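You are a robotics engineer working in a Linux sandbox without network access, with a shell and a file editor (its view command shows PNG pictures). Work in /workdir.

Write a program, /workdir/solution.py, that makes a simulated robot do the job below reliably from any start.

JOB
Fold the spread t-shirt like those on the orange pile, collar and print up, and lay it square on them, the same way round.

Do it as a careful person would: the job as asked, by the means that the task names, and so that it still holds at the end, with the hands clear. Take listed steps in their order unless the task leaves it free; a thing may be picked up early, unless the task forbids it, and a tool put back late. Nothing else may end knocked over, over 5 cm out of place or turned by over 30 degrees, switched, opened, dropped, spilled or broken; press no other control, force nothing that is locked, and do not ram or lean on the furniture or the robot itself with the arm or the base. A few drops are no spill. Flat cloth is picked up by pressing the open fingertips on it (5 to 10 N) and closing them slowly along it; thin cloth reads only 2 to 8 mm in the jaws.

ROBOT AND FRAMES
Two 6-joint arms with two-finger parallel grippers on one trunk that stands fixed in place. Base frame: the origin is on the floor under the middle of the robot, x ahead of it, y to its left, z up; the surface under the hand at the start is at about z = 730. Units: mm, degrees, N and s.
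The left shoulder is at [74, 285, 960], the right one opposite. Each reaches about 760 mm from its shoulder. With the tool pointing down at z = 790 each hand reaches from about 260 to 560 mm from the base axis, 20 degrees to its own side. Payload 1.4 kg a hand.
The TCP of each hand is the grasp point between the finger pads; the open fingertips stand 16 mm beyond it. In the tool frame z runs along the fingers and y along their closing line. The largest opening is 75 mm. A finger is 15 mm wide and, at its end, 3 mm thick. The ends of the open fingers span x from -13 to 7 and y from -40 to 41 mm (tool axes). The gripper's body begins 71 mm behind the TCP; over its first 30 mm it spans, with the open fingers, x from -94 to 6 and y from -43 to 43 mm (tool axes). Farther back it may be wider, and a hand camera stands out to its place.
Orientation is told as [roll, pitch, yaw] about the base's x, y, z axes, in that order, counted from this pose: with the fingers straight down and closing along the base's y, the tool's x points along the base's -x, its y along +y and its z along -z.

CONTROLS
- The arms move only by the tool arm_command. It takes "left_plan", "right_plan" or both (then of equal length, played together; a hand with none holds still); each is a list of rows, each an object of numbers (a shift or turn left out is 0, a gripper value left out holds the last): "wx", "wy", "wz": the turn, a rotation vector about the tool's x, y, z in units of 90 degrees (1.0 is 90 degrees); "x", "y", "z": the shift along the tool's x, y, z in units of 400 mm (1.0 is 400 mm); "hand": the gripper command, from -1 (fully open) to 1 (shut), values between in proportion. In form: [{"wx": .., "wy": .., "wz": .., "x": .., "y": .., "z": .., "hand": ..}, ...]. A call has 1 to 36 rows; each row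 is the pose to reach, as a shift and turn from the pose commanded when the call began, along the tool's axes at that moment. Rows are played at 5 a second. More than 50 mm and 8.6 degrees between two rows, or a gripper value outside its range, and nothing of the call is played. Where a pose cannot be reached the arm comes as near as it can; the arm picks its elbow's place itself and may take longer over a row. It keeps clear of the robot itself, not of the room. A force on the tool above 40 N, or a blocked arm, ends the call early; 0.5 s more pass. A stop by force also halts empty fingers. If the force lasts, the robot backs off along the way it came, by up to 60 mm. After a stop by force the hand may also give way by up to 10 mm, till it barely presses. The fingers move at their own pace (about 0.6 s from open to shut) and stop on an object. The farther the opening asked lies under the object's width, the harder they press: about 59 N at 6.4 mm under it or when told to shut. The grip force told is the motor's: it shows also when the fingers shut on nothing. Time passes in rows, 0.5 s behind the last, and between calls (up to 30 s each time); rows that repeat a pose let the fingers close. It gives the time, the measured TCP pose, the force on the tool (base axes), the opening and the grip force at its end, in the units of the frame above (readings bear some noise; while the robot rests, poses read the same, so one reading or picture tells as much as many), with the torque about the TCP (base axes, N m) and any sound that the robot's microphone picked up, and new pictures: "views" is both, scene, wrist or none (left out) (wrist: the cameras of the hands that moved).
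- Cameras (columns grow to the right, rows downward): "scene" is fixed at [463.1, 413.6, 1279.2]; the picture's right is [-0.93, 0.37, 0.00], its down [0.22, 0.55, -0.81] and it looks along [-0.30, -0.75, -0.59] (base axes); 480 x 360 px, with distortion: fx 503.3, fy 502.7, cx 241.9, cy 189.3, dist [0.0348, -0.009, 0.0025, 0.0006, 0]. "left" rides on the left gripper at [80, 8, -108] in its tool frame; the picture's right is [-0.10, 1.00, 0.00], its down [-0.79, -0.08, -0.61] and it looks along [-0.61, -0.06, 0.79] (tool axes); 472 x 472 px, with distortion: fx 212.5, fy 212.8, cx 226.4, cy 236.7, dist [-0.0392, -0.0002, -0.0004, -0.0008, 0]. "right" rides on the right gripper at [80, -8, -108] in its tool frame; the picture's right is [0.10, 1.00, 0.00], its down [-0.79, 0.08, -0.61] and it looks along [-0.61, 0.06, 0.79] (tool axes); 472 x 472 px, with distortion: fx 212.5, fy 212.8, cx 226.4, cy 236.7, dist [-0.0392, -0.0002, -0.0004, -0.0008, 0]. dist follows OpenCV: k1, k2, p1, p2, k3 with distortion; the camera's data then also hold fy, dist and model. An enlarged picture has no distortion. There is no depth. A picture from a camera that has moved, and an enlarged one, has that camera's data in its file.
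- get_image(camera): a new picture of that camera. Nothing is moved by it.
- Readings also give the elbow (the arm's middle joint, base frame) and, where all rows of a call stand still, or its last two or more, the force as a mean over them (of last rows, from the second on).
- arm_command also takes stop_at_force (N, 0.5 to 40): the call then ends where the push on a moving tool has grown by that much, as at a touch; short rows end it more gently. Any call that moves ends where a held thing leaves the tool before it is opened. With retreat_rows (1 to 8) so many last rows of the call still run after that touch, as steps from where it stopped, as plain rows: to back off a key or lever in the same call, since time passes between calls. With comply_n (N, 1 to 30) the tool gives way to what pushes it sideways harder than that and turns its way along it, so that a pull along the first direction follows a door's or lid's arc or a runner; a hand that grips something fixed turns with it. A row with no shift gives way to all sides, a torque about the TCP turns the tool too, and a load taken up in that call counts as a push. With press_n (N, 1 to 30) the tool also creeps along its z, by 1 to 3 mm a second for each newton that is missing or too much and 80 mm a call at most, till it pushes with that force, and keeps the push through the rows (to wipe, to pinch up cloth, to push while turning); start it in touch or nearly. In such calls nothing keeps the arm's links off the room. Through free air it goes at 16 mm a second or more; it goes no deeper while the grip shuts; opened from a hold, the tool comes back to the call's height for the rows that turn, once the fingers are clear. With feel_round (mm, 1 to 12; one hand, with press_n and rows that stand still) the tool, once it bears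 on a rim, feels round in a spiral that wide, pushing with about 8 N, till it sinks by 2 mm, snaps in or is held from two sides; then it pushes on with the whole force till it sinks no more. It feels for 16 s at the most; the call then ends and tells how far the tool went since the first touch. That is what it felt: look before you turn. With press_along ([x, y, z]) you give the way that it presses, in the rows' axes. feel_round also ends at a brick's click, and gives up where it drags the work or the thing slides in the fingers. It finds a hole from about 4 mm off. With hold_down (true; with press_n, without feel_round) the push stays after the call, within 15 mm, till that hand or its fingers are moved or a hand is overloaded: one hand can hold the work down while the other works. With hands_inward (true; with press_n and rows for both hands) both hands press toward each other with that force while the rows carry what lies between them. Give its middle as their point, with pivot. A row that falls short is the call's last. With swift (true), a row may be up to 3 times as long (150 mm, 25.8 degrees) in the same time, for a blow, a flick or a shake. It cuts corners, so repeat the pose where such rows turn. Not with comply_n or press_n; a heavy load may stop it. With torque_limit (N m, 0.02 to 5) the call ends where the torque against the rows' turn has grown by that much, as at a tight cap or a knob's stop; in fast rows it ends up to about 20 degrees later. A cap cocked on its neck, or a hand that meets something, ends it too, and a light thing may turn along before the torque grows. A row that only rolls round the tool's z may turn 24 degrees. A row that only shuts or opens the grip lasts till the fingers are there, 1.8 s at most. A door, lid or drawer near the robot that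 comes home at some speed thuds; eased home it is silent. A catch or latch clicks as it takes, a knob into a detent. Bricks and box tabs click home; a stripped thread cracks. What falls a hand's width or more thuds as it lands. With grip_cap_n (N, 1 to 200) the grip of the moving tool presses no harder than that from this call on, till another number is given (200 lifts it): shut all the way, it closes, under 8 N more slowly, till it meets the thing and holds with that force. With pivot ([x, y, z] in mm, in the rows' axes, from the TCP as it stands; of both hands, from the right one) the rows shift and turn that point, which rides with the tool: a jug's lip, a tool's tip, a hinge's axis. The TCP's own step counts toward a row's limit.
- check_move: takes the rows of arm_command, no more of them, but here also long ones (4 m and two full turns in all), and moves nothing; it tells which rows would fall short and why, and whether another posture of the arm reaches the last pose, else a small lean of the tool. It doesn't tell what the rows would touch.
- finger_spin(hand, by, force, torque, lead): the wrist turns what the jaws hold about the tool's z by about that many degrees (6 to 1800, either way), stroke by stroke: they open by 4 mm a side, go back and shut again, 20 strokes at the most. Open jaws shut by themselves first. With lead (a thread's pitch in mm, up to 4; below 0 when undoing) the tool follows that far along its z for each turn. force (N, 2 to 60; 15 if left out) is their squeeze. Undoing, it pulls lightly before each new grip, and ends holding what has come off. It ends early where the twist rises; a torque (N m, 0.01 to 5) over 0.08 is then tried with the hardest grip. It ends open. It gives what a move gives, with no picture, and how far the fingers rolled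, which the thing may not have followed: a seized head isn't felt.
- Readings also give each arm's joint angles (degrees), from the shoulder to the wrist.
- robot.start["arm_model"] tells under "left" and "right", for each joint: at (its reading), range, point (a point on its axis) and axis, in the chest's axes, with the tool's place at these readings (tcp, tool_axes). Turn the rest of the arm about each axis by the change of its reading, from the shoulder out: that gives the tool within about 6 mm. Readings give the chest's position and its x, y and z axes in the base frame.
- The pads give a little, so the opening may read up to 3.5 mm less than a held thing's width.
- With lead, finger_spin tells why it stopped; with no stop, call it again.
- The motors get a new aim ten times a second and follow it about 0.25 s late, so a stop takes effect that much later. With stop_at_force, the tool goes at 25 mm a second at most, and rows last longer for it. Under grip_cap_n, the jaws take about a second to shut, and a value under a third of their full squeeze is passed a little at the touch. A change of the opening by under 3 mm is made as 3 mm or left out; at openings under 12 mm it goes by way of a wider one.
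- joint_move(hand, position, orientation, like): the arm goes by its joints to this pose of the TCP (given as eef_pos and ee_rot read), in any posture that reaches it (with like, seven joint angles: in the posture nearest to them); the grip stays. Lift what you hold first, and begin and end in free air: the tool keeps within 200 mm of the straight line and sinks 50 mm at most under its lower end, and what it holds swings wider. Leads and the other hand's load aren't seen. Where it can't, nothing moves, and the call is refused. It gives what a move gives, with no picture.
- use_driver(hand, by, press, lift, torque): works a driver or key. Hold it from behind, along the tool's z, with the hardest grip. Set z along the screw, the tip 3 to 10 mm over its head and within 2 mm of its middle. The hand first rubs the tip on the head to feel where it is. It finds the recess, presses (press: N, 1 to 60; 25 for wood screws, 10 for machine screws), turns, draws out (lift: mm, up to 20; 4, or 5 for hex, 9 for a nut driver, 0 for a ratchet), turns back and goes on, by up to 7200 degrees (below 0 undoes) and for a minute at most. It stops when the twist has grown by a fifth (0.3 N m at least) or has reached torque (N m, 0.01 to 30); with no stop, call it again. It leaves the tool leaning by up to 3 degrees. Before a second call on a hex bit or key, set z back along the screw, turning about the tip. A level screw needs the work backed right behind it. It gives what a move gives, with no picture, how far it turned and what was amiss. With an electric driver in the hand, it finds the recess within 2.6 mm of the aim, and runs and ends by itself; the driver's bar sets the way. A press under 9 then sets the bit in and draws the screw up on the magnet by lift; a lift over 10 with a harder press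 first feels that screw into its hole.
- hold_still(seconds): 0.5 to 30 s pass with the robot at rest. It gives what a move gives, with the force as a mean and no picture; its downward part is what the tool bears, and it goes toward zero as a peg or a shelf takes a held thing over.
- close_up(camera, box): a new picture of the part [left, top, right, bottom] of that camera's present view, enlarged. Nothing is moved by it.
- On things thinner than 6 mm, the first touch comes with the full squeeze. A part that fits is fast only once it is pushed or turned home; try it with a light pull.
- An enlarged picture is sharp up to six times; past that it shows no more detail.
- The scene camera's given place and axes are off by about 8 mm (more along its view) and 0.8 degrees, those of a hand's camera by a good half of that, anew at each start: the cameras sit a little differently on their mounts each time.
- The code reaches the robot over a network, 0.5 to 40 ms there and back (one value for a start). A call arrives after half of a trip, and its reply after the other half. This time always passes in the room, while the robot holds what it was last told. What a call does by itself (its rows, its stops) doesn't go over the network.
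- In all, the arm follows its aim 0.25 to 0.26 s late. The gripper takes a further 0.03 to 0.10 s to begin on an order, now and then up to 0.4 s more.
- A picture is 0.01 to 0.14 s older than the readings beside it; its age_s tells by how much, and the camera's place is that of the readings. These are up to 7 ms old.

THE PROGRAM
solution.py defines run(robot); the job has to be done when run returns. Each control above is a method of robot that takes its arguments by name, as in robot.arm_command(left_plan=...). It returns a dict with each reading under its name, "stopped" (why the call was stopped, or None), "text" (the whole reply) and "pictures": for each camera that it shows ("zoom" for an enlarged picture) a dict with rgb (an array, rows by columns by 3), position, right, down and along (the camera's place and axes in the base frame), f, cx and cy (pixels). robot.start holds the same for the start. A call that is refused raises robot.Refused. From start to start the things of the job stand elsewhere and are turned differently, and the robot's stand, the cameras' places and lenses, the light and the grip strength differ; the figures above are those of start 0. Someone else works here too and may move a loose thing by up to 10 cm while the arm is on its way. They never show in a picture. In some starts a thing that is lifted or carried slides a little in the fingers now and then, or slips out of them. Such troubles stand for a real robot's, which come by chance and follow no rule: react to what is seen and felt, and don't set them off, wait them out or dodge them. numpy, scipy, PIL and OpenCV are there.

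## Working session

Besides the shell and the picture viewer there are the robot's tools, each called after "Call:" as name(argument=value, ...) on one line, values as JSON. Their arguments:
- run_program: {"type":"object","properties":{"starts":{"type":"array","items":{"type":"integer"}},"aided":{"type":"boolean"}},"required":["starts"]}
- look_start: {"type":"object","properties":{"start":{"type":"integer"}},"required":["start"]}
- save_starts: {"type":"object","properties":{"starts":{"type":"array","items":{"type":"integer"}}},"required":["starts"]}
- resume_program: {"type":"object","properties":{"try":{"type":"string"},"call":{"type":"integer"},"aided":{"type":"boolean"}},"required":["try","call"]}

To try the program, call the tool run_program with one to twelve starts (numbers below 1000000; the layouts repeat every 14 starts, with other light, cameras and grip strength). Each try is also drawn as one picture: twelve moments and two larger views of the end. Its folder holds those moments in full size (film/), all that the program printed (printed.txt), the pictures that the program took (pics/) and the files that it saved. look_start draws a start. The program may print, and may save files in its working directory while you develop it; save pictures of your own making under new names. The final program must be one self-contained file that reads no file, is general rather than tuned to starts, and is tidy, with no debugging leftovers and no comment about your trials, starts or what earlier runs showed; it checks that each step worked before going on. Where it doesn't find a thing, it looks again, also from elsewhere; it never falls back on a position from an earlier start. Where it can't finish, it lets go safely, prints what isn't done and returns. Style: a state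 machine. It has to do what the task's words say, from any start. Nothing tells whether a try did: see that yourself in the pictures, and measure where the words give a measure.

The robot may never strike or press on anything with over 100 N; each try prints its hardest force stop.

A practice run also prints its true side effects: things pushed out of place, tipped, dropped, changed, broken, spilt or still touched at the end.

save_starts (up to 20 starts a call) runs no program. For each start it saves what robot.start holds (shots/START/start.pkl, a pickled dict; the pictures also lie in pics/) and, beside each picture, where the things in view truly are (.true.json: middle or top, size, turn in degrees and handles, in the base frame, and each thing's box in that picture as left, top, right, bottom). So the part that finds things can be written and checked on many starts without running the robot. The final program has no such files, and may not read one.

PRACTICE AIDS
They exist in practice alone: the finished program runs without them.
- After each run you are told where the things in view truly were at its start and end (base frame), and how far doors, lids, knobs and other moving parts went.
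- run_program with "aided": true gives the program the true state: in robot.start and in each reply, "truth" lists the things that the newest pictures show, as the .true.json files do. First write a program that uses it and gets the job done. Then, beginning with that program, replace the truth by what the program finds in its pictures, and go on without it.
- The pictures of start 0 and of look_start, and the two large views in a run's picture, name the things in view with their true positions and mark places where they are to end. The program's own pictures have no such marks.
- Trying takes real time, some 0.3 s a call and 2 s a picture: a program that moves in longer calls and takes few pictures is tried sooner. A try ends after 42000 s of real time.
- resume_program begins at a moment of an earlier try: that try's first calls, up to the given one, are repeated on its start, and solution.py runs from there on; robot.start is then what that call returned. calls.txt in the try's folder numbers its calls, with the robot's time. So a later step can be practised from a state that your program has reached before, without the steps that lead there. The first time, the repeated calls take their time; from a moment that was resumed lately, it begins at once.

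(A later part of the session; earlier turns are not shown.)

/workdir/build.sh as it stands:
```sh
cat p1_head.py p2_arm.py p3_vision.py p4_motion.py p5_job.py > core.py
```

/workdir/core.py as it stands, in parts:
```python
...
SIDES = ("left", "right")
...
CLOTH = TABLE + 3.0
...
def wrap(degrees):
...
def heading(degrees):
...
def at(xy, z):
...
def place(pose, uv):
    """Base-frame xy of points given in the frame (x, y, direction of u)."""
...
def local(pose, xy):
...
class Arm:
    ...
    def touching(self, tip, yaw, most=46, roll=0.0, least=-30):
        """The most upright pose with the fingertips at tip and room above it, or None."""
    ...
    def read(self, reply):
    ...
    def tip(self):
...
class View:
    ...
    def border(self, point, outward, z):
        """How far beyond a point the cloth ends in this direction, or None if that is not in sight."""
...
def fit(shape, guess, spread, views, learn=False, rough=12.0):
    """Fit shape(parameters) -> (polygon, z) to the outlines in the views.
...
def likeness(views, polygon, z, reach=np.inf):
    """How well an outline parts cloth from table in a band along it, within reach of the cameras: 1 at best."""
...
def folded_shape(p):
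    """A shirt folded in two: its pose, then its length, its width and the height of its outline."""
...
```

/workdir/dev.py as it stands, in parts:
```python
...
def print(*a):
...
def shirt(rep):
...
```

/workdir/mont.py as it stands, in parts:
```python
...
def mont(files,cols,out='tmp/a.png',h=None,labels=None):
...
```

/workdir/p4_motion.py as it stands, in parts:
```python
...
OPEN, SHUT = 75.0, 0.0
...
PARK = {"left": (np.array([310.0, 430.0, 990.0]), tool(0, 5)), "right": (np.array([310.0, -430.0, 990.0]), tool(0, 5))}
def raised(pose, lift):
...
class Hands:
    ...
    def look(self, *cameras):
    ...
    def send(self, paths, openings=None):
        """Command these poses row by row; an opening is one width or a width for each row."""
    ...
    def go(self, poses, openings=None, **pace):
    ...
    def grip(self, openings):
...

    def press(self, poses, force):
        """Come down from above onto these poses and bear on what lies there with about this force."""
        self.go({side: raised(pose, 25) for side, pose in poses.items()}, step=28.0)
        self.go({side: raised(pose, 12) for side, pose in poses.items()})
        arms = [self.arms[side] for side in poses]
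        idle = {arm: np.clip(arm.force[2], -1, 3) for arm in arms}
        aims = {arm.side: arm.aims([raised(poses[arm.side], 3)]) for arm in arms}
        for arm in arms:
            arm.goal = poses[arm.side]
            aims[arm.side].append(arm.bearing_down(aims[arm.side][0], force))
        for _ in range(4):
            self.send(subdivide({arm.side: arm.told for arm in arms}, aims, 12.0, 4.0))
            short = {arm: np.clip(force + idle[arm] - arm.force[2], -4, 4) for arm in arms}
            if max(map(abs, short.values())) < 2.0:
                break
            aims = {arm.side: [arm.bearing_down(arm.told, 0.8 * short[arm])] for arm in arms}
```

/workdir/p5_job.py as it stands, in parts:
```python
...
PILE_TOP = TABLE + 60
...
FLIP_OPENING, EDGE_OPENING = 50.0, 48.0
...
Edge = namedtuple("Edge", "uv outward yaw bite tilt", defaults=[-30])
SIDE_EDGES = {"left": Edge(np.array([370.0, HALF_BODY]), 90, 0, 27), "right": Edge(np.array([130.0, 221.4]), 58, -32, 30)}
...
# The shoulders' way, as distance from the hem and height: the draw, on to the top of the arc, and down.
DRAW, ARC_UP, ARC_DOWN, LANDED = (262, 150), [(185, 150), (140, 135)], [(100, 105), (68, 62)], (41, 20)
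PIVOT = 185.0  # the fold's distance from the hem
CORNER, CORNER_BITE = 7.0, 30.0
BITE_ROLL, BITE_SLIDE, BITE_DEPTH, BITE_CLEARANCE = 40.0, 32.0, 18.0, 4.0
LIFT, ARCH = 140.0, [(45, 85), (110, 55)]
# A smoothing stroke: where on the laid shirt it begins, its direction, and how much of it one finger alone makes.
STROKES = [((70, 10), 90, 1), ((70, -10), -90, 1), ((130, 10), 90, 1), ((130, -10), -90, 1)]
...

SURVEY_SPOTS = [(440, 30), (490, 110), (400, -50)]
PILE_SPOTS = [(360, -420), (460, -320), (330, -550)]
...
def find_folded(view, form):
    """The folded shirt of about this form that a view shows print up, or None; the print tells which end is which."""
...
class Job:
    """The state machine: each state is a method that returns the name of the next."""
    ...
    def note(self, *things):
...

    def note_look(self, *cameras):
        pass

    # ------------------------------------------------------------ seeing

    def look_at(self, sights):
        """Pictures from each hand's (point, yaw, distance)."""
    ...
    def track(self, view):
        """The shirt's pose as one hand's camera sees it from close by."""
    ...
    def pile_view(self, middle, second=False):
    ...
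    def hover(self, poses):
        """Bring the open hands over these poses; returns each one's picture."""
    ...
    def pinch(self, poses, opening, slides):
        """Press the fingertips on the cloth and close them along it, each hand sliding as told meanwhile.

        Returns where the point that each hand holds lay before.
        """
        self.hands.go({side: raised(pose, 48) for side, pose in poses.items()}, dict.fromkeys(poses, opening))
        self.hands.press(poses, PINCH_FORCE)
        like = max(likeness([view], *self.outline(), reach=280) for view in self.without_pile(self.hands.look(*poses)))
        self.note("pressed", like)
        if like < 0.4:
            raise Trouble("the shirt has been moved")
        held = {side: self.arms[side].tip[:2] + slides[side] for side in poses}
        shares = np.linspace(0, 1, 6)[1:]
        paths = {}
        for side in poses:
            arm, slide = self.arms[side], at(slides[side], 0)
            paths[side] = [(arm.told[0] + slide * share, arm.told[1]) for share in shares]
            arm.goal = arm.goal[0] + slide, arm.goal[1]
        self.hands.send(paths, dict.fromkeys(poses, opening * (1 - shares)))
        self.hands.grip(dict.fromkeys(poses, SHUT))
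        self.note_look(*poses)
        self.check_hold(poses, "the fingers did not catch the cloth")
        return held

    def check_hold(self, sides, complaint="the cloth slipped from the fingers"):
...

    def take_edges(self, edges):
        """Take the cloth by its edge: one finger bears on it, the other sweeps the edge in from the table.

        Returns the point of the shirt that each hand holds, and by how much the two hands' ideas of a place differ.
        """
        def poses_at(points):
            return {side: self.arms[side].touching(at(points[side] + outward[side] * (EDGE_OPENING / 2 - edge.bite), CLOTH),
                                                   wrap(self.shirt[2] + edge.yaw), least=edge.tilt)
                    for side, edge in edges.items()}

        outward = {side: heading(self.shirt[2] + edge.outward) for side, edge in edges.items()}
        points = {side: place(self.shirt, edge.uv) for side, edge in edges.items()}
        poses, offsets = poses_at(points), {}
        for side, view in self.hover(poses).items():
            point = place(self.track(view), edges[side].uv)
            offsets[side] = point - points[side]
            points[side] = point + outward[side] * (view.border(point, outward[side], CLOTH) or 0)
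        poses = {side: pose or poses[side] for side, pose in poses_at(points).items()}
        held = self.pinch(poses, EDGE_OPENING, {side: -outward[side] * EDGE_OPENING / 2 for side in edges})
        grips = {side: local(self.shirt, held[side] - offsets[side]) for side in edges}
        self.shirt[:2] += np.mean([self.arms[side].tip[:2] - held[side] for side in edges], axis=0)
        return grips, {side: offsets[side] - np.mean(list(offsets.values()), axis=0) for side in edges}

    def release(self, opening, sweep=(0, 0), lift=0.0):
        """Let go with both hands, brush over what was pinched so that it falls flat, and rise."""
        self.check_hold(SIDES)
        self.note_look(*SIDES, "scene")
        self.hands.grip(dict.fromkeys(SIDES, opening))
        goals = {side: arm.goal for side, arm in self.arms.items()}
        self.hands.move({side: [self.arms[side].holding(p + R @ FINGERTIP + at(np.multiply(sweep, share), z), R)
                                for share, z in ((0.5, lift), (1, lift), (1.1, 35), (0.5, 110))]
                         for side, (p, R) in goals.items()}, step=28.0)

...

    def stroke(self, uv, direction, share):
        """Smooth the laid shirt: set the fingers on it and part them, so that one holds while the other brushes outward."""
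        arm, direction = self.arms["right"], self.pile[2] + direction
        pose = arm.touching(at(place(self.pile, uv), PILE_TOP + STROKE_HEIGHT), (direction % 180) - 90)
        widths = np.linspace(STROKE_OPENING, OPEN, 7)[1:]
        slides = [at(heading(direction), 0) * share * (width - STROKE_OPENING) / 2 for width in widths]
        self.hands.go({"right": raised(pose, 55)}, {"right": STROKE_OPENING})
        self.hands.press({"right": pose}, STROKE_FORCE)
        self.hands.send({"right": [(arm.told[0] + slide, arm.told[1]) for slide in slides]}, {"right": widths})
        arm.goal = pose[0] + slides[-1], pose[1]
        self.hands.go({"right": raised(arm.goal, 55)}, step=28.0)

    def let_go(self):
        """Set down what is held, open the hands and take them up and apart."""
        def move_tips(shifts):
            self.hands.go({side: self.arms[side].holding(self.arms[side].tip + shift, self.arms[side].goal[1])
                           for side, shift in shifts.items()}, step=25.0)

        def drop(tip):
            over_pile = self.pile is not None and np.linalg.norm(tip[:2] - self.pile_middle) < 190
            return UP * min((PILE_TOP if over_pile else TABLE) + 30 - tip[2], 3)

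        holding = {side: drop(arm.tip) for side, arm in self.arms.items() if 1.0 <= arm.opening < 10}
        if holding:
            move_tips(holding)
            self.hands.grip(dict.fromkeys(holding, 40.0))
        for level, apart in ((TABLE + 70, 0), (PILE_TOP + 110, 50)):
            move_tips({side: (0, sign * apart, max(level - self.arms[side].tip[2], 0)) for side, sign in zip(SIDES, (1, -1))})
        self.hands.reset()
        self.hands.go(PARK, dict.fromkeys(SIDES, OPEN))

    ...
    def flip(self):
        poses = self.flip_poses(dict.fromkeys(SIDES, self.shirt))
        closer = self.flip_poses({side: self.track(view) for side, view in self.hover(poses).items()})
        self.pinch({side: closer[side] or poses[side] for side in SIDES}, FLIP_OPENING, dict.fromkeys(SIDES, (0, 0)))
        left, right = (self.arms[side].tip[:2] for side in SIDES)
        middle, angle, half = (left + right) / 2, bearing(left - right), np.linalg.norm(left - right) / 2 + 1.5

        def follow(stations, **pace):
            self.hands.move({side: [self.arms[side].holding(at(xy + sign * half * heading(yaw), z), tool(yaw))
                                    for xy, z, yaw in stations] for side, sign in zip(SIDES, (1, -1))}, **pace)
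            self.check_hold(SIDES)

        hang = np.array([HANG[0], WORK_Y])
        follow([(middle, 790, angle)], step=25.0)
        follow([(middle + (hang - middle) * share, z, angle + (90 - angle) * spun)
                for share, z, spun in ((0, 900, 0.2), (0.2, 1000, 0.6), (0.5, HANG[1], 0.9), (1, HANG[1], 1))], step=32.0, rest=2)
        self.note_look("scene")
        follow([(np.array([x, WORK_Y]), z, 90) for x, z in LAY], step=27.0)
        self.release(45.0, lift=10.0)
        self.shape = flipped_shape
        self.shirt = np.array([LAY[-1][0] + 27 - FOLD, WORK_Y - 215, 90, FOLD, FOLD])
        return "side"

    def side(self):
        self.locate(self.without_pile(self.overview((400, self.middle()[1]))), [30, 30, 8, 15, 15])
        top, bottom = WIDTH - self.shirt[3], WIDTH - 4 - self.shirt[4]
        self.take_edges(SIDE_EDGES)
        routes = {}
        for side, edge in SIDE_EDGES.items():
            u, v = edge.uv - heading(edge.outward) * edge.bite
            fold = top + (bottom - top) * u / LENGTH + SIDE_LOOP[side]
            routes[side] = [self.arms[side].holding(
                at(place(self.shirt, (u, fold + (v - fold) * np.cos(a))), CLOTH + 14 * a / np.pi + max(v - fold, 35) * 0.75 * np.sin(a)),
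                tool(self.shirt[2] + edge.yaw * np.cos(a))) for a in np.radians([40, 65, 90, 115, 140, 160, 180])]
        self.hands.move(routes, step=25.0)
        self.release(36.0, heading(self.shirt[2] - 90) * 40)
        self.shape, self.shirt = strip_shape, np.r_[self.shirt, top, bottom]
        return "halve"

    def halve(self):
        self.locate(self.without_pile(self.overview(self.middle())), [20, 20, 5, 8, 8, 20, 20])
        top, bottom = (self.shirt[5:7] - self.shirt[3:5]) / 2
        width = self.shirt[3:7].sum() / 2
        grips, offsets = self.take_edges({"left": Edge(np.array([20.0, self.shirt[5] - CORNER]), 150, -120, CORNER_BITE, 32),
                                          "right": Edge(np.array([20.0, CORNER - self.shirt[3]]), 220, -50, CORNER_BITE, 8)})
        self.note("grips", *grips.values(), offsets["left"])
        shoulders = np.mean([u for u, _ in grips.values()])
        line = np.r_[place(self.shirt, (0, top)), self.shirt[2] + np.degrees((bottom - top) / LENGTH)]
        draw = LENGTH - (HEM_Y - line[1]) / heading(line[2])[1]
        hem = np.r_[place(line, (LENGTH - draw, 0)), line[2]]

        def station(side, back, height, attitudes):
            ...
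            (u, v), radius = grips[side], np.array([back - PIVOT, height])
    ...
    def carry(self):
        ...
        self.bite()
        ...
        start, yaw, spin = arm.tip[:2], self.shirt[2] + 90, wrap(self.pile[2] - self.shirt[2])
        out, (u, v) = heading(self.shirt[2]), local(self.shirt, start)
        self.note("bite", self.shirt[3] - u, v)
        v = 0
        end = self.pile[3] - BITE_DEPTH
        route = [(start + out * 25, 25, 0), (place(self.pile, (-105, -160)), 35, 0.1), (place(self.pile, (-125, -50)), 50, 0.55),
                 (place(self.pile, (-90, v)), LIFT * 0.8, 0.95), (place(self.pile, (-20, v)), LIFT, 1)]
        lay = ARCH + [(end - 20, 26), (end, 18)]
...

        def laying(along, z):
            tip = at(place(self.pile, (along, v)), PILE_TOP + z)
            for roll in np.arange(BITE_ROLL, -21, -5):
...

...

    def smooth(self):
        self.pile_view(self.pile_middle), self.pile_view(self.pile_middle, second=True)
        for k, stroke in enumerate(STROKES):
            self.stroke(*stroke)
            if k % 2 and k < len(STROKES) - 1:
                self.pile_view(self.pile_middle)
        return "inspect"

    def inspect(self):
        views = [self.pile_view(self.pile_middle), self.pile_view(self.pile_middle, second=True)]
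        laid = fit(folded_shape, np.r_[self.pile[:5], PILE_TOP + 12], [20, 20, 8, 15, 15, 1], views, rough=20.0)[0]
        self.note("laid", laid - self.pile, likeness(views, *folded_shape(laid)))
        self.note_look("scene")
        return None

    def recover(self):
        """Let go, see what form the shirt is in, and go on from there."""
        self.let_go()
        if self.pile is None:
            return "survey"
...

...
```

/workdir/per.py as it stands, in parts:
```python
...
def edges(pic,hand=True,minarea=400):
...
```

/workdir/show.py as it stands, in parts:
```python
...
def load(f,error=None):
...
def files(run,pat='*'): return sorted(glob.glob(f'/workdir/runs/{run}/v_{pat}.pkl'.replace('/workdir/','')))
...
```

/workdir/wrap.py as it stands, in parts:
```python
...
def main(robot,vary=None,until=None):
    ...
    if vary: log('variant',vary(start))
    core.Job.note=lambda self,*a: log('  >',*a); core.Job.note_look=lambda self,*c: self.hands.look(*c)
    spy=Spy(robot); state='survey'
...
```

```bash
cd /workdir; cat show.py | head -40; ls runs/017_start3 | grep halve; ls runs/017_start2 | grep halve
```

```text
import pickle,glob,sys,os,cv2,numpy as np
from core import *
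from mont import mont
np.set_printoptions(precision=1,suppress=True,linewidth=200)
_st=pickle.load(open('/workdir/shots/0/start.pkl','rb'))
def load(f,error=None):
    d=pickle.load(open(f,'rb')); pic=dict(d['pic'],rgb=cv2.imdecode(d['pic']['rgb'],1)[...,::-1].copy()); arm=None
    if d['cam'] in SIDES:
        arm=Arm(d['cam'],_st); arm.read(d)
        if error is not None: arm.error=error[d['cam']]
        elif 'error' in d: arm.error=d['error'][d['cam']]
    v=View(pic,arm); v.raw=pic['rgb']; v.d=d; v.name=f.split('/')[1].split('_start')[1]+' '+os.path.basename(f)[2:-4]; return v
def files(run,pat='*'): return sorted(glob.glob(f'/workdir/runs/{run}/v_{pat}.pkl'.replace('/workdir/','')))
def draw(v,shapes=(),edges=True):
    im=v.raw[...,::-1].copy()
    if edges and len(v.edge):
        for p in v.pixels(v.ground(v.edge,733),733): cv2.circle(im,(int(round(p[0])),int(round(p[1]))),1,(0,255,0),-1)
    for poly,z in shapes:
        pts=np.vstack([np.linspace(a,b,12) for a,b in zip(poly,np.roll(poly,-1,0))]); px=v.pixels(pts,z)
        for a,b in zip(px[:-1],px[1:]):
            if a[0]!=-9 and b[0]!=-9: cv2.line(im,tuple(np.round(a).astype(int).tolist()),tuple(np.round(b).astype(int).tolist()),(255,255,0),1)
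    return im
def top(views,z,x0,x1,y0,y1,res=1.0):
    """orthophoto, +x up, +y left; each point from the view that sees it most steeply"""
    xy=np.stack(np.meshgrid(np.arange(x1,x0,-res),np.arange(y1,y0,-res),indexing='ij'),-1).astype(float)
    out=np.zeros(xy.shape[:2]+(3,),np.uint8); best=np.full(xy.shape[:2],1e9)
    for v in views:
        px=v.pixels(xy,z); im=cv2.remap(v.raw,px[...,0],px[...,1],cv2.INTER_LINEAR); seen=cv2.remap(1-v.hidden,px[...,0],px[...,1],cv2.INTER_NEAREST)>0
        d=np.linalg.norm(xy-v.camera()[0][:2],axis=2); m=seen&(d<best); out[m]=im[m][:,::-1]; best[m]=d[m]
    return out
if __name__=='__main__':
    vs=[load(f) for a in sys.argv[3:] for f in files(*a.split(':'))]
    mont([v.raw[...,::-1] for v in vs],int(sys.argv[1]),h=int(sys.argv[2]) or None,labels=[v.name for v in vs])
state_06_halve.pkl
v_040_halve_left.pkl
v_041_halve_right.pkl
v_042_halve_scene.pkl
v_043_halve_left.pkl
v_044_halve_right.pkl
v_045_halve_left.pkl
v_046_halve_right.pkl
v_047_halve_left.pkl
v_048_halve_right.pkl
v_049_halve_left.pkl
v_050_halve_left.pkl
v_051_halve_right.pkl
v_052_halve_scene.pkl
state_06_halve.pkl
v_040_halve_left.pkl
v_041_halve_right.pkl
v_042_halve_scene.pkl
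v_043_halve_left.pkl
v_044_halve_right.pkl
v_045_halve_left.pkl
v_046_halve_right.pkl
v_047_halve_left.pkl
v_048_halve_right.pkl
v_049_halve_left.pkl
v_050_halve_left.pkl
v_051_halve_right.pkl
v_052_halve_scene.pkl
```

```bash
cd /workdir; python - <<'E'
from show import *
ims=[];lab=[]
for s in (4,0,2,7):
    fs=files(f'017_start{s}','*halve_left')[1:4]
    for f in fs:
        v=load(f); ims.append(cv2.resize(v.raw[70:310,80:380,::-1],None,fx=1.1,fy=1.1)); lab.append(v.name)
    v=load(files(f'017_start{s}','*halve_right')[2]); ims.append(cv2.resize(v.raw[70:310,80:380,::-1],None,fx=1.1,fy=1.1)); lab.append(v.name)
mont(ims,4,labels=lab)
E
```

```text
(no output)
```

View /workdir/tmp/a.png

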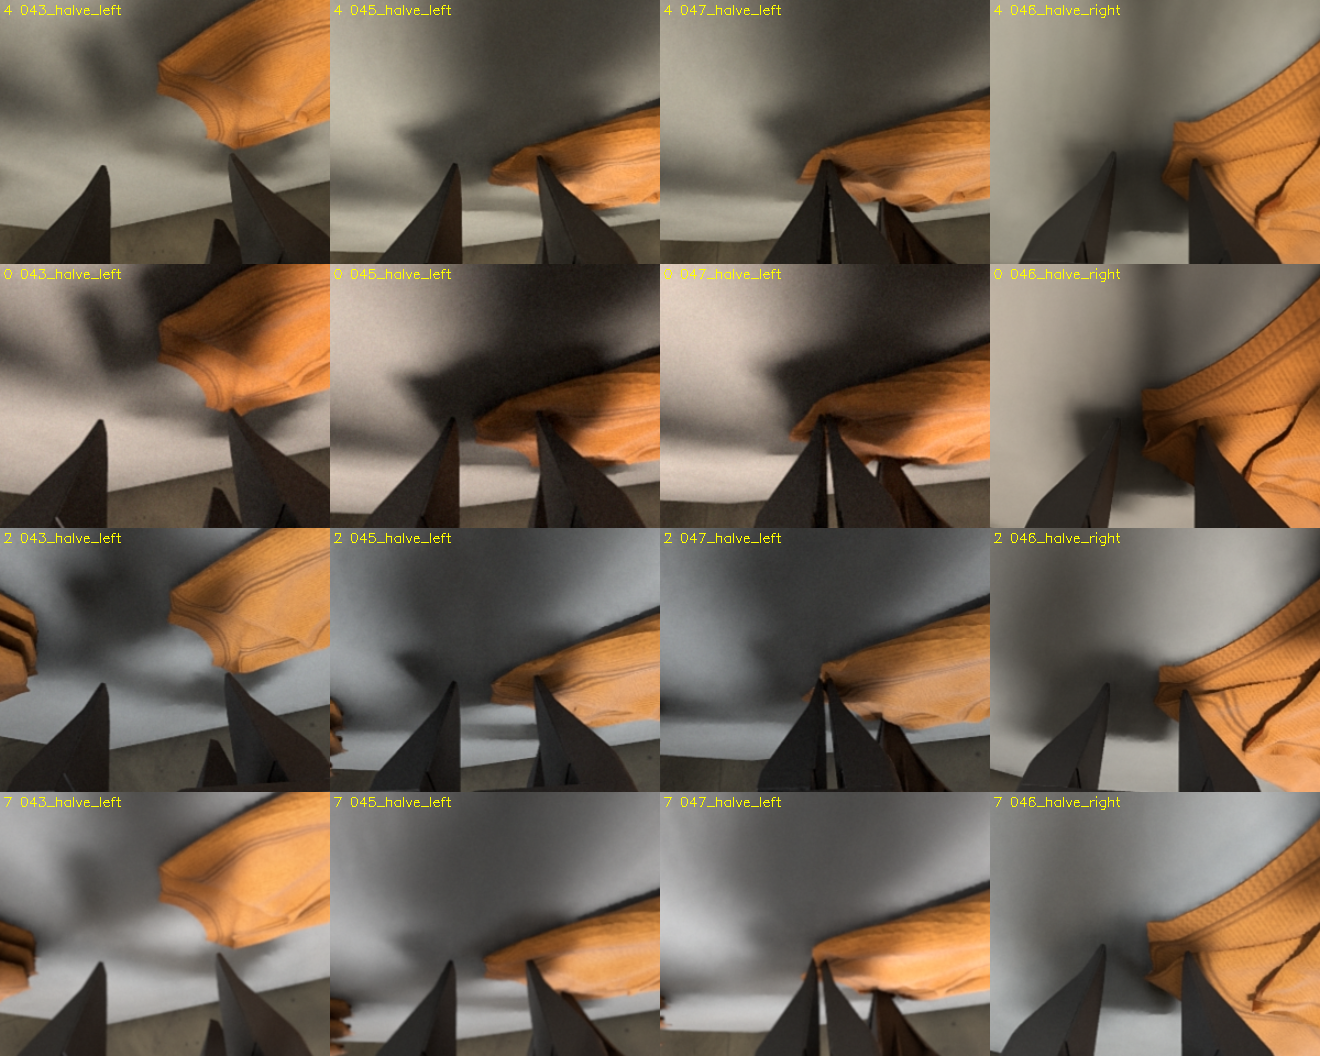

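```bash
cd /workdir; cp p5_job.py tmp/p5_017.py; cp p4_motion.py tmp/p4_017.py
python - <<'E'
import re
s=open('p5_job.py').read()
s=s.replace('''        self.note_look(*poses)
        self.check_hold(poses, "the fingers did not catch the cloth")
        return held
''','''        self.note_look(*poses)
        return held
''')
old=s[s.index('    def take_edges(self, edges):'):s.index('    def release(self')]
new='''    def sweep_in(self, edges):
        """Pinch the cloth at its edge: one finger bears on it, the other sweeps the edge in from the table.

        Returns for each hand where the point that it holds lay, and how far off the expected place it saw the shirt.
        """
        def poses_at(points):
            return {side: self.arms[side].touching(at(points[side] + outward[side] * (EDGE_OPENING / 2 - edge.bite), CLOTH),
                                                   wrap(self.shirt[2] + edge.yaw), least=edge.tilt)
                    for side, edge in edges.items()}

        outward = {side: heading(self.shirt[2] + edge.outward) for side, edge in edges.items()}
        points = {side: place(self.shirt, edge.uv) for side, edge in edges.items()}
        poses, offsets = poses_at(points), {}
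        for side, view in self.hover(poses).items():
            point = place(self.track(view), edges[side].uv)
            offsets[side] = point - points[side]
            points[side] = point + outward[side] * (view.border(point, outward[side], CLOTH) or 0)
        poses = {side: pose or poses[side] for side, pose in poses_at(points).items()}
        return self.pinch(poses, EDGE_OPENING, {side: -outward[side] * EDGE_OPENING / 2 for side in edges}), offsets

    def take_edges(self, edges, thickness):
        """Take an edge in each hand; a hand that has caught less than this thickness of cloth tries again.

        Returns the point of the shirt that each hand holds, and by how much the two hands' ideas of a place differ.
        """
        held, offsets = self.sweep_in(edges)
        for _ in range(2):
            again = {side: edge for side, edge in edges.items() if self.arms[side].opening < thickness}
            if again:
                self.note("again", *again)
                self.hands.grip(dict.fromkeys(again, EDGE_OPENING))
                self.hands.go({side: raised(self.arms[side].goal, 40) for side in again}, step=25.0)
                for known, new in zip((held, offsets), self.sweep_in(again)):
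                    known.update(new)
        self.check_hold(edges, "the fingers did not catch the cloth")
        grips = {side: local(self.shirt, held[side] - offsets[side]) for side in edges}
        self.shirt[:2] += np.mean([self.arms[side].tip[:2] - held[side] for side in edges], axis=0)
        return grips, {side: offsets[side] - np.mean(list(offsets.values()), axis=0) for side in edges}

'''
s=s.replace(old,new)
s=s.replace('''dict.fromkeys(SIDES, (0, 0)))
        left, right''','''dict.fromkeys(SIDES, (0, 0)))
        self.check_hold(SIDES, "the fingers did not catch the cloth")
        left, right''')
s=s.replace('self.take_edges(SIDE_EDGES)','self.take_edges(SIDE_EDGES, 1.0)')
s=s.replace('''        grips, offsets = self.take_edges({"left": Edge(np.array([20.0, self.shirt[5] - CORNER]), 150, -120, CORNER_BITE, 32),
                                          "right": Edge(np.array([20.0, CORNER - self.shirt[3]]), 220, -50, CORNER_BITE, 8)})
''','''        corners = {"left": Edge(np.array([20.0, self.shirt[5] - CORNER]), 150, -120, CORNER_BITE, 32),
                   "right": Edge(np.array([20.0, CORNER - self.shirt[3]]), 220, -50, CORNER_BITE, 8)}
        grips, offsets = self.take_edges(corners, CORNER_THICKNESS)
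''')
s=s.replace('[(100, 105), (68, 62)], (41, 20)','[(82, 105), (50, 62)], (14, 20)')
s=s.replace('CORNER, CORNER_BITE = 7.0, 30.0','CORNER, CORNER_BITE, CORNER_THICKNESS = 7.0, 22.0, 1.85')
old=s[s.index('# A smoothing stroke:'):s.index('SURVEY_SPOTS =')]
s=s.replace(old,'''# Smoothing strokes: where on the laid shirt each begins, and its direction.
STROKES = [((125, 0), 90), ((125, 0), -90), ((65, 0), 100), ((65, 0), -100)]
STROKE_OPENING, STROKE_HEIGHT, STROKE_FORCE, STROKE_ROLL = 15.0, 10.0, 3.0, 10.0

''')
old=s[s.index('    def stroke(self'):s.index('    def let_go(self')]
s=s.replace(old,'''    def stroke(self, uv, direction):
        """Smooth the laid shirt: one finger holds it down while the other, a little higher, brushes outward."""
        arm, direction = self.arms["right"], (self.pile[2] + direction) % 360
        sign = 1 if direction < 180 else -1
        p, R = arm.touching(at(place(self.pile, uv), PILE_TOP + STROKE_HEIGHT), direction % 180 - 90, roll=sign * STROKE_ROLL)
        widths = np.linspace(STROKE_OPENING, OPEN, 7)[1:]
        self.hands.go({"right": raised((p, R), 55)}, {"right": STROKE_OPENING})
        self.hands.press({"right": (p, R)}, STROKE_FORCE)
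        self.hands.slide({"right": [sign * R[:, 1] * (width - STROKE_OPENING) / 2 for width in widths]}, {"right": widths})
        self.hands.go({"right": raised(arm.goal, 55)}, step=28.0)

''')
old=s[s.index('        paths = {}\n        for side in poses:'):s.index('        self.hands.grip(dict.fromkeys(poses, SHUT))')]
s=s.replace(old,'''        self.hands.slide({side: np.outer(shares, at(slides[side], 0)) for side in poses},
                         dict.fromkeys(poses, opening * (1 - shares)))
''')
s=s.replace('''        v = 0
''','').replace('(-90, v)','(-90, 0)').replace('(-20, v)','(-20, 0)').replace('(along, v)','(along, 0)')
s=s.replace('''        out, (u, v) = heading(self.shirt[2]), local(self.shirt, start)
        self.note("bite", self.shirt[3] - u, v)
''','''        out = heading(self.shirt[2])
        self.note("bite", *((self.shirt[3], 0) + local(self.shirt, start) * (-1, 1)))
''')
old=s[s.index('    def smooth(self):'):s.index('    def recover(self):')]
s=s.replace(old,'''    def smooth(self):
        self.note_pile()
        for stroke in STROKES:
            self.stroke(*stroke)
        return "inspect"

    def inspect(self):
        views = [self.pile_view(self.pile_middle), self.pile_view(self.pile_middle, second=True)]
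        self.hands.go(PARK)
        self.note_look("scene")
        guess = find_folded(views[0], [*self.pile[3:5], PILE_TOP + 12])
        if guess is None:
            print("Not done: no print shows on top of the pile")
            return None
        laid = fit(folded_shape, guess, [20, 20, 8, 15, 15, 1], views, rough=20.0)[0]
        self.note("laid", laid - self.pile, likeness(views, *folded_shape(laid)))
        return None

''')
s=s.replace('''    def note_look(self, *cameras):
        pass
''','''    def note_look(self, *cameras):
        pass

    def note_pile(self):
        pass
''')
open('p5_job.py','w').write(s)
m=open('p4_motion.py').read()
m=m.replace('''    def press(self, poses, force):''','''    def slide(self, shifts, openings):
        """Shift hands that bear on something, a row for each shift, without changing their push."""
        paths = {side: [(self.arms[side].told[0] + shift, self.arms[side].told[1]) for shift in rows] for side, rows in shifts.items()}
        for side, rows in shifts.items():
            self.arms[side].goal = self.arms[side].goal[0] + rows[-1], self.arms[side].goal[1]
        self.send(paths, openings)

    def press(self, poses, force):''')
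open('p4_motion.py','w').write(m)
w=open('wrap.py').read()
w=w.replace("core.Job.note_look=lambda self,*c: self.hands.look(*c)","core.Job.note_look=lambda self,*c: self.hands.look(*c); core.Job.note_pile=lambda self: self.pile_view(self.pile_middle)")
open('wrap.py','w').write(w)
E
sh build.sh; cat mock.py | head -70
```

```text
import pickle,sys,copy,traceback
import core,os,solution
from core import *
np.set_printoptions(precision=0,suppress=True,linewidth=200)
L=pickle.load(open('tmp/layouts.pkl','rb'))
class Refused(Exception): pass
class Mock:
    Refused=Refused
    def __init__(s,k):
        s.start=pickle.load(open(f'shots/{k}/start.pkl','rb')); s.arms={h:Arm(h,s.start) for h in SIDES}
        s.pose={h:s.arms[h].reading for h in SIDES}; s.op={h:75. for h in SIDES}; s.t=0; s.pile=np.r_[L[k][1][0]+90,L[k][1][1],180,187,166,785.]
        s.mount={}
        for h in SIDES:
            pic=s.start['pictures'][h]; p,R=s.pose[h]
            s.mount[h]=(R.T@(np.array(pic['position'])-p),R.T@np.array([pic['right'],pic['down'],pic['along']]).T)
        s.job=None; s.truth=L[k][0]; s.state='survey'; s.stats={}; s.calls=0; s.pics=0
    def reply(s,cams=()):
        r={'stopped':None,'text':'','time_s':s.t,'pictures':{}}
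        for h in SIDES:
            p,R=s.pose[h]; r[h+'_eef_pos']=p; r[h+'_ee_rot']=Rotation.from_matrix(R@tool(0).T).as_euler('xyz',degrees=True)
            r[h+'_opening']=max(s.op[h],3.); r[h+'_force']=[0,0,max(0,(738-(p+R@FINGERTIP)[2])*.6)]; r[h+'_grip_force']=10; r[h+'_joint angles']=[0]*7
        for c in cams:
            s.pics+=1
            pic=dict(s.start['pictures'][c]); img=np.full_like(pic['rgb'],150)
            if c in SIDES:
                p,R=s.pose[c]; A=R@s.mount[c][1]; pic.update(position=p+R@s.mount[c][0],right=A[:,0],down=A[:,1],along=A[:,2])
            pic['rgb']=img; v=View(pic)
            u=np.mgrid[:img.shape[0],:img.shape[1]][::-1].reshape(2,-1).T; key=(c,)
            if key not in s.__dict__.setdefault('rays',{}): s.rays[key]=v.rays(u)
            shirt=spread_shape(s.truth) if s.state=='survey' else s.job.shape(s.job.shirt)
            ink=(place(s.pile,[(100,-50),(145,-50),(145,50),(100,50)]),785)
            for (poly,z),col in ((shirt,(220,120,50)),(folded_shape(s.pile),(220,120,50)),(ink,(90,70,140))):
                g=v.ground(s.rays[key],z); M=np.zeros((2400,2400),np.uint8); cv2.fillPoly(M,[np.round((poly+[200,1200]-0.5)*8).astype(np.int32)],1,shift=3)
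                gi=np.clip(g+[200,1200],0,2399).astype(int); img.reshape(-1,3)[M[gi[:,1],gi[:,0]]>0]=col
            r['pictures'][c]=pic
        return r
    def get_image(s,camera): return {'pictures':s.reply([camera])['pictures']}
    def check_move(s,**kw): return {'text':'every row is in reach'}
    def joint_move(s,**kw): return s.reply()
    def hold_still(s,seconds): s.t+=seconds; return s.reply()
    def arm_command(s,left_plan=None,right_plan=None,views=None,**kw):
        plans={h:p for h,p in zip(SIDES,(left_plan,right_plan)) if p}; base=dict(s.pose); n=len(next(iter(plans.values()))); assert n<=36 and all(len(p)==n for p in plans.values())
        st=s.stats.setdefault(s.state,dict(gap=999,bad=0,t=0)); st['t']+=n*.2+.5; s.calls+=1
        for i in range(n):
            for h,pl in plans.items():
                r=pl[i]; p,R=base[h]; q=(p+R@np.array([r['x'],r['y'],r['z']])*400,R@turn(np.array([r['wx'],r['wy'],r['wz']])*90))
                assert np.linalg.norm(q[0]-s.pose[h][0])<50 and np.linalg.norm(turn_of(q[1].T@s.pose[h][1]))<8.6
                s.pose[h]=q; s.op[h]=(1-r['hand'])*37.5 if 'hand' in r else s.op[h]
                a=s.arms[h].posture(*q)[0]; lim=s.arms[h].limits; c=q[0]+HAND_BALLS[:,:3]@q[1].T
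                if a[2]<15 or np.any(a<lim[:,0]+1) or np.any(a>lim[:,1]-1) or np.any(np.linalg.norm(c-np.clip(c,*SHELF),axis=1)<HAND_BALLS[:,3]):
                    st['bad']+=1; st['eg']=(h,q[0].round().tolist(),a.round().tolist())
            st['gap']=min(st['gap'],round(gap(s.arms,s.pose)))
            if os.environ.get('GAP')==s.state: print(s.calls,i,round(gap(s.arms,s.pose)),[(s.pose[h][0].round().tolist(),round(np.degrees(np.arccos(-s.pose[h][1][2,2])))) for h in SIDES])
        s.t+=n*.2+.5
        return s.reply({'wrist':list(plans),'both':list(plans)+['scene'],'scene':['scene']}.get(views,()))
core.FRICTION_LAG[:]=0.01
core.Arm.resync=lambda self: setattr(self,'told',self.reading)
for k in map(int,sys.argv[2:] or range(14)):
    if os.environ.get('VARY'): solution.vary(k)
    m=Mock(k); job=m.job=Job(m); state='survey'
    if sys.argv[1]=='v': job.note=lambda *a: print('   ',*a)
    try:
        n=0
        while state and n<14: m.state=state; state=job.step(state) if hasattr(job,'step') else getattr(job,state)(); n+=1
    except Trouble as e: print('TROUBLE',m.state,e)
    print(k,'t=%.0f calls %d pics %d'%(m.t,m.calls,m.pics),' '.join(f"{n}:{v['gap']}"+(f"!{v['bad']}{v['eg']}" if v['bad'] else '') for n,v in m.stats.items()))
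```

```bash
cd /workdir; sed -i 's/150, -120, CORNER_BITE, 32)/150, -120, CORNER_BITE, CORNER_TILTS[0])/; s/220, -50, CORNER_BITE, 8)/220, -50, CORNER_BITE, CORNER_TILTS[1])/; s/^CORNER, CORNER_BITE, CORNER_THICKNESS = 7.0, 22.0, 1.85/CORNER, CORNER_BITE, CORNER_THICKNESS, CORNER_TILTS = 7.0, 22.0, 1.85, (32, 8)/' p5_job.py; sh build.sh
cat > solution.py <<'E'
import sys; sys.path.insert(0,'/workdir')
import wrap, core
LB=dict(ARC_DOWN=[(90,100),(52,55)],LANDED=(10,18))
LC=dict(ARC_DOWN=[(75,105),(45,62)],LANDED=(18,20))
P2=dict(STROKES=[((125,0),90),((125,0),-90),((65,0),100),((65,0),-100),((75,25),105),((75,-25),-105)])
OUT=dict(STROKES=[((125,12),90),((125,-12),-90),((65,20),100),((65,-20),-100)])
R6=dict(STROKE_ROLL=6); R14=dict(STROKE_ROLL=14); H=dict(STROKE_HEIGHT=6,STROKE_FORCE=5)
V={2:dict(),3:dict(LB,**R6),4:dict(LC,**P2),5:dict(OUT,**H),6:dict(LB,**R14,**H,**P2),7:dict(LC,**R6,**OUT),
   8:dict(P2,**R6,CORNER_BITE=25),9:dict(LB,**H),10:dict(LC,**R14,**H,**OUT),11:dict(OUT,CORNER_BITE=19),12:dict(LB,**P2,**H),13:dict(LC,**R6,**H)}
D={k:getattr(core,k) for v in V.values() for k in v}
def vary(s):
    v=V.get(s%14,{})
    for k,x in {**D,**v}.items(): setattr(core,k,x)
    return {k:x for k,x in v.items()}
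def run(robot): wrap.main(robot,vary)
E
(VARY=1 python mock.py q 2 3 4 5 6 7 > tmp/m1.txt 2>&1 &  VARY=1 python mock.py q 8 9 10 11 12 13 > tmp/m2.txt 2>&1; wait); cat tmp/m1.txt tmp/m2.txt
```

```text
2 t=167 calls 113 pics 41 survey:48 shift:163 flip:80 side:59 halve:21 carry:282 smooth:489 inspect:526
3 t=167 calls 115 pics 41 survey:73 shift:173 flip:75 side:57 halve:25 carry:287 smooth:500 inspect:525
4 t=188 calls 134 pics 41 survey:47 shift:163 flip:66 side:55 halve:27 carry:292 smooth:508 inspect:533
5 t=167 calls 113 pics 41 survey:74 shift:172 flip:76 side:56 halve:23 carry:291 smooth:481 inspect:528
6 t=187 calls 133 pics 41 survey:82 shift:174 flip:54 side:57 halve:26 carry:282 smooth:500 inspect:526
7 t=170 calls 116 pics 41 survey:54 shift:167 flip:78 side:56 halve:20 carry:288 smooth:499 inspect:528
8 t=196 calls 141 pics 44 survey:58 shift:128 flip:76 side:54 halve:18 carry:282 smooth:474 inspect:530
9 t=169 calls 114 pics 41 survey:46 shift:164 flip:86 side:56 halve:19 carry:279 smooth:514 inspect:533
10 t=173 calls 118 pics 41 survey:60 shift:169 flip:81 side:56 halve:21 carry:282 smooth:534 inspect:533
11 t=181 calls 124 pics 44 survey:67 shift:170 flip:102 side:55 halve:25 carry:281 smooth:473 inspect:528
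12 t=188 calls 135 pics 41 survey:43 shift:163 flip:68 side:55 halve:24 carry:280 smooth:508 inspect:531
13 t=171 calls 116 pics 41 survey:40 shift:155 flip:81 side:56 halve:22 carry:287 smooth:513 inspect:533
```

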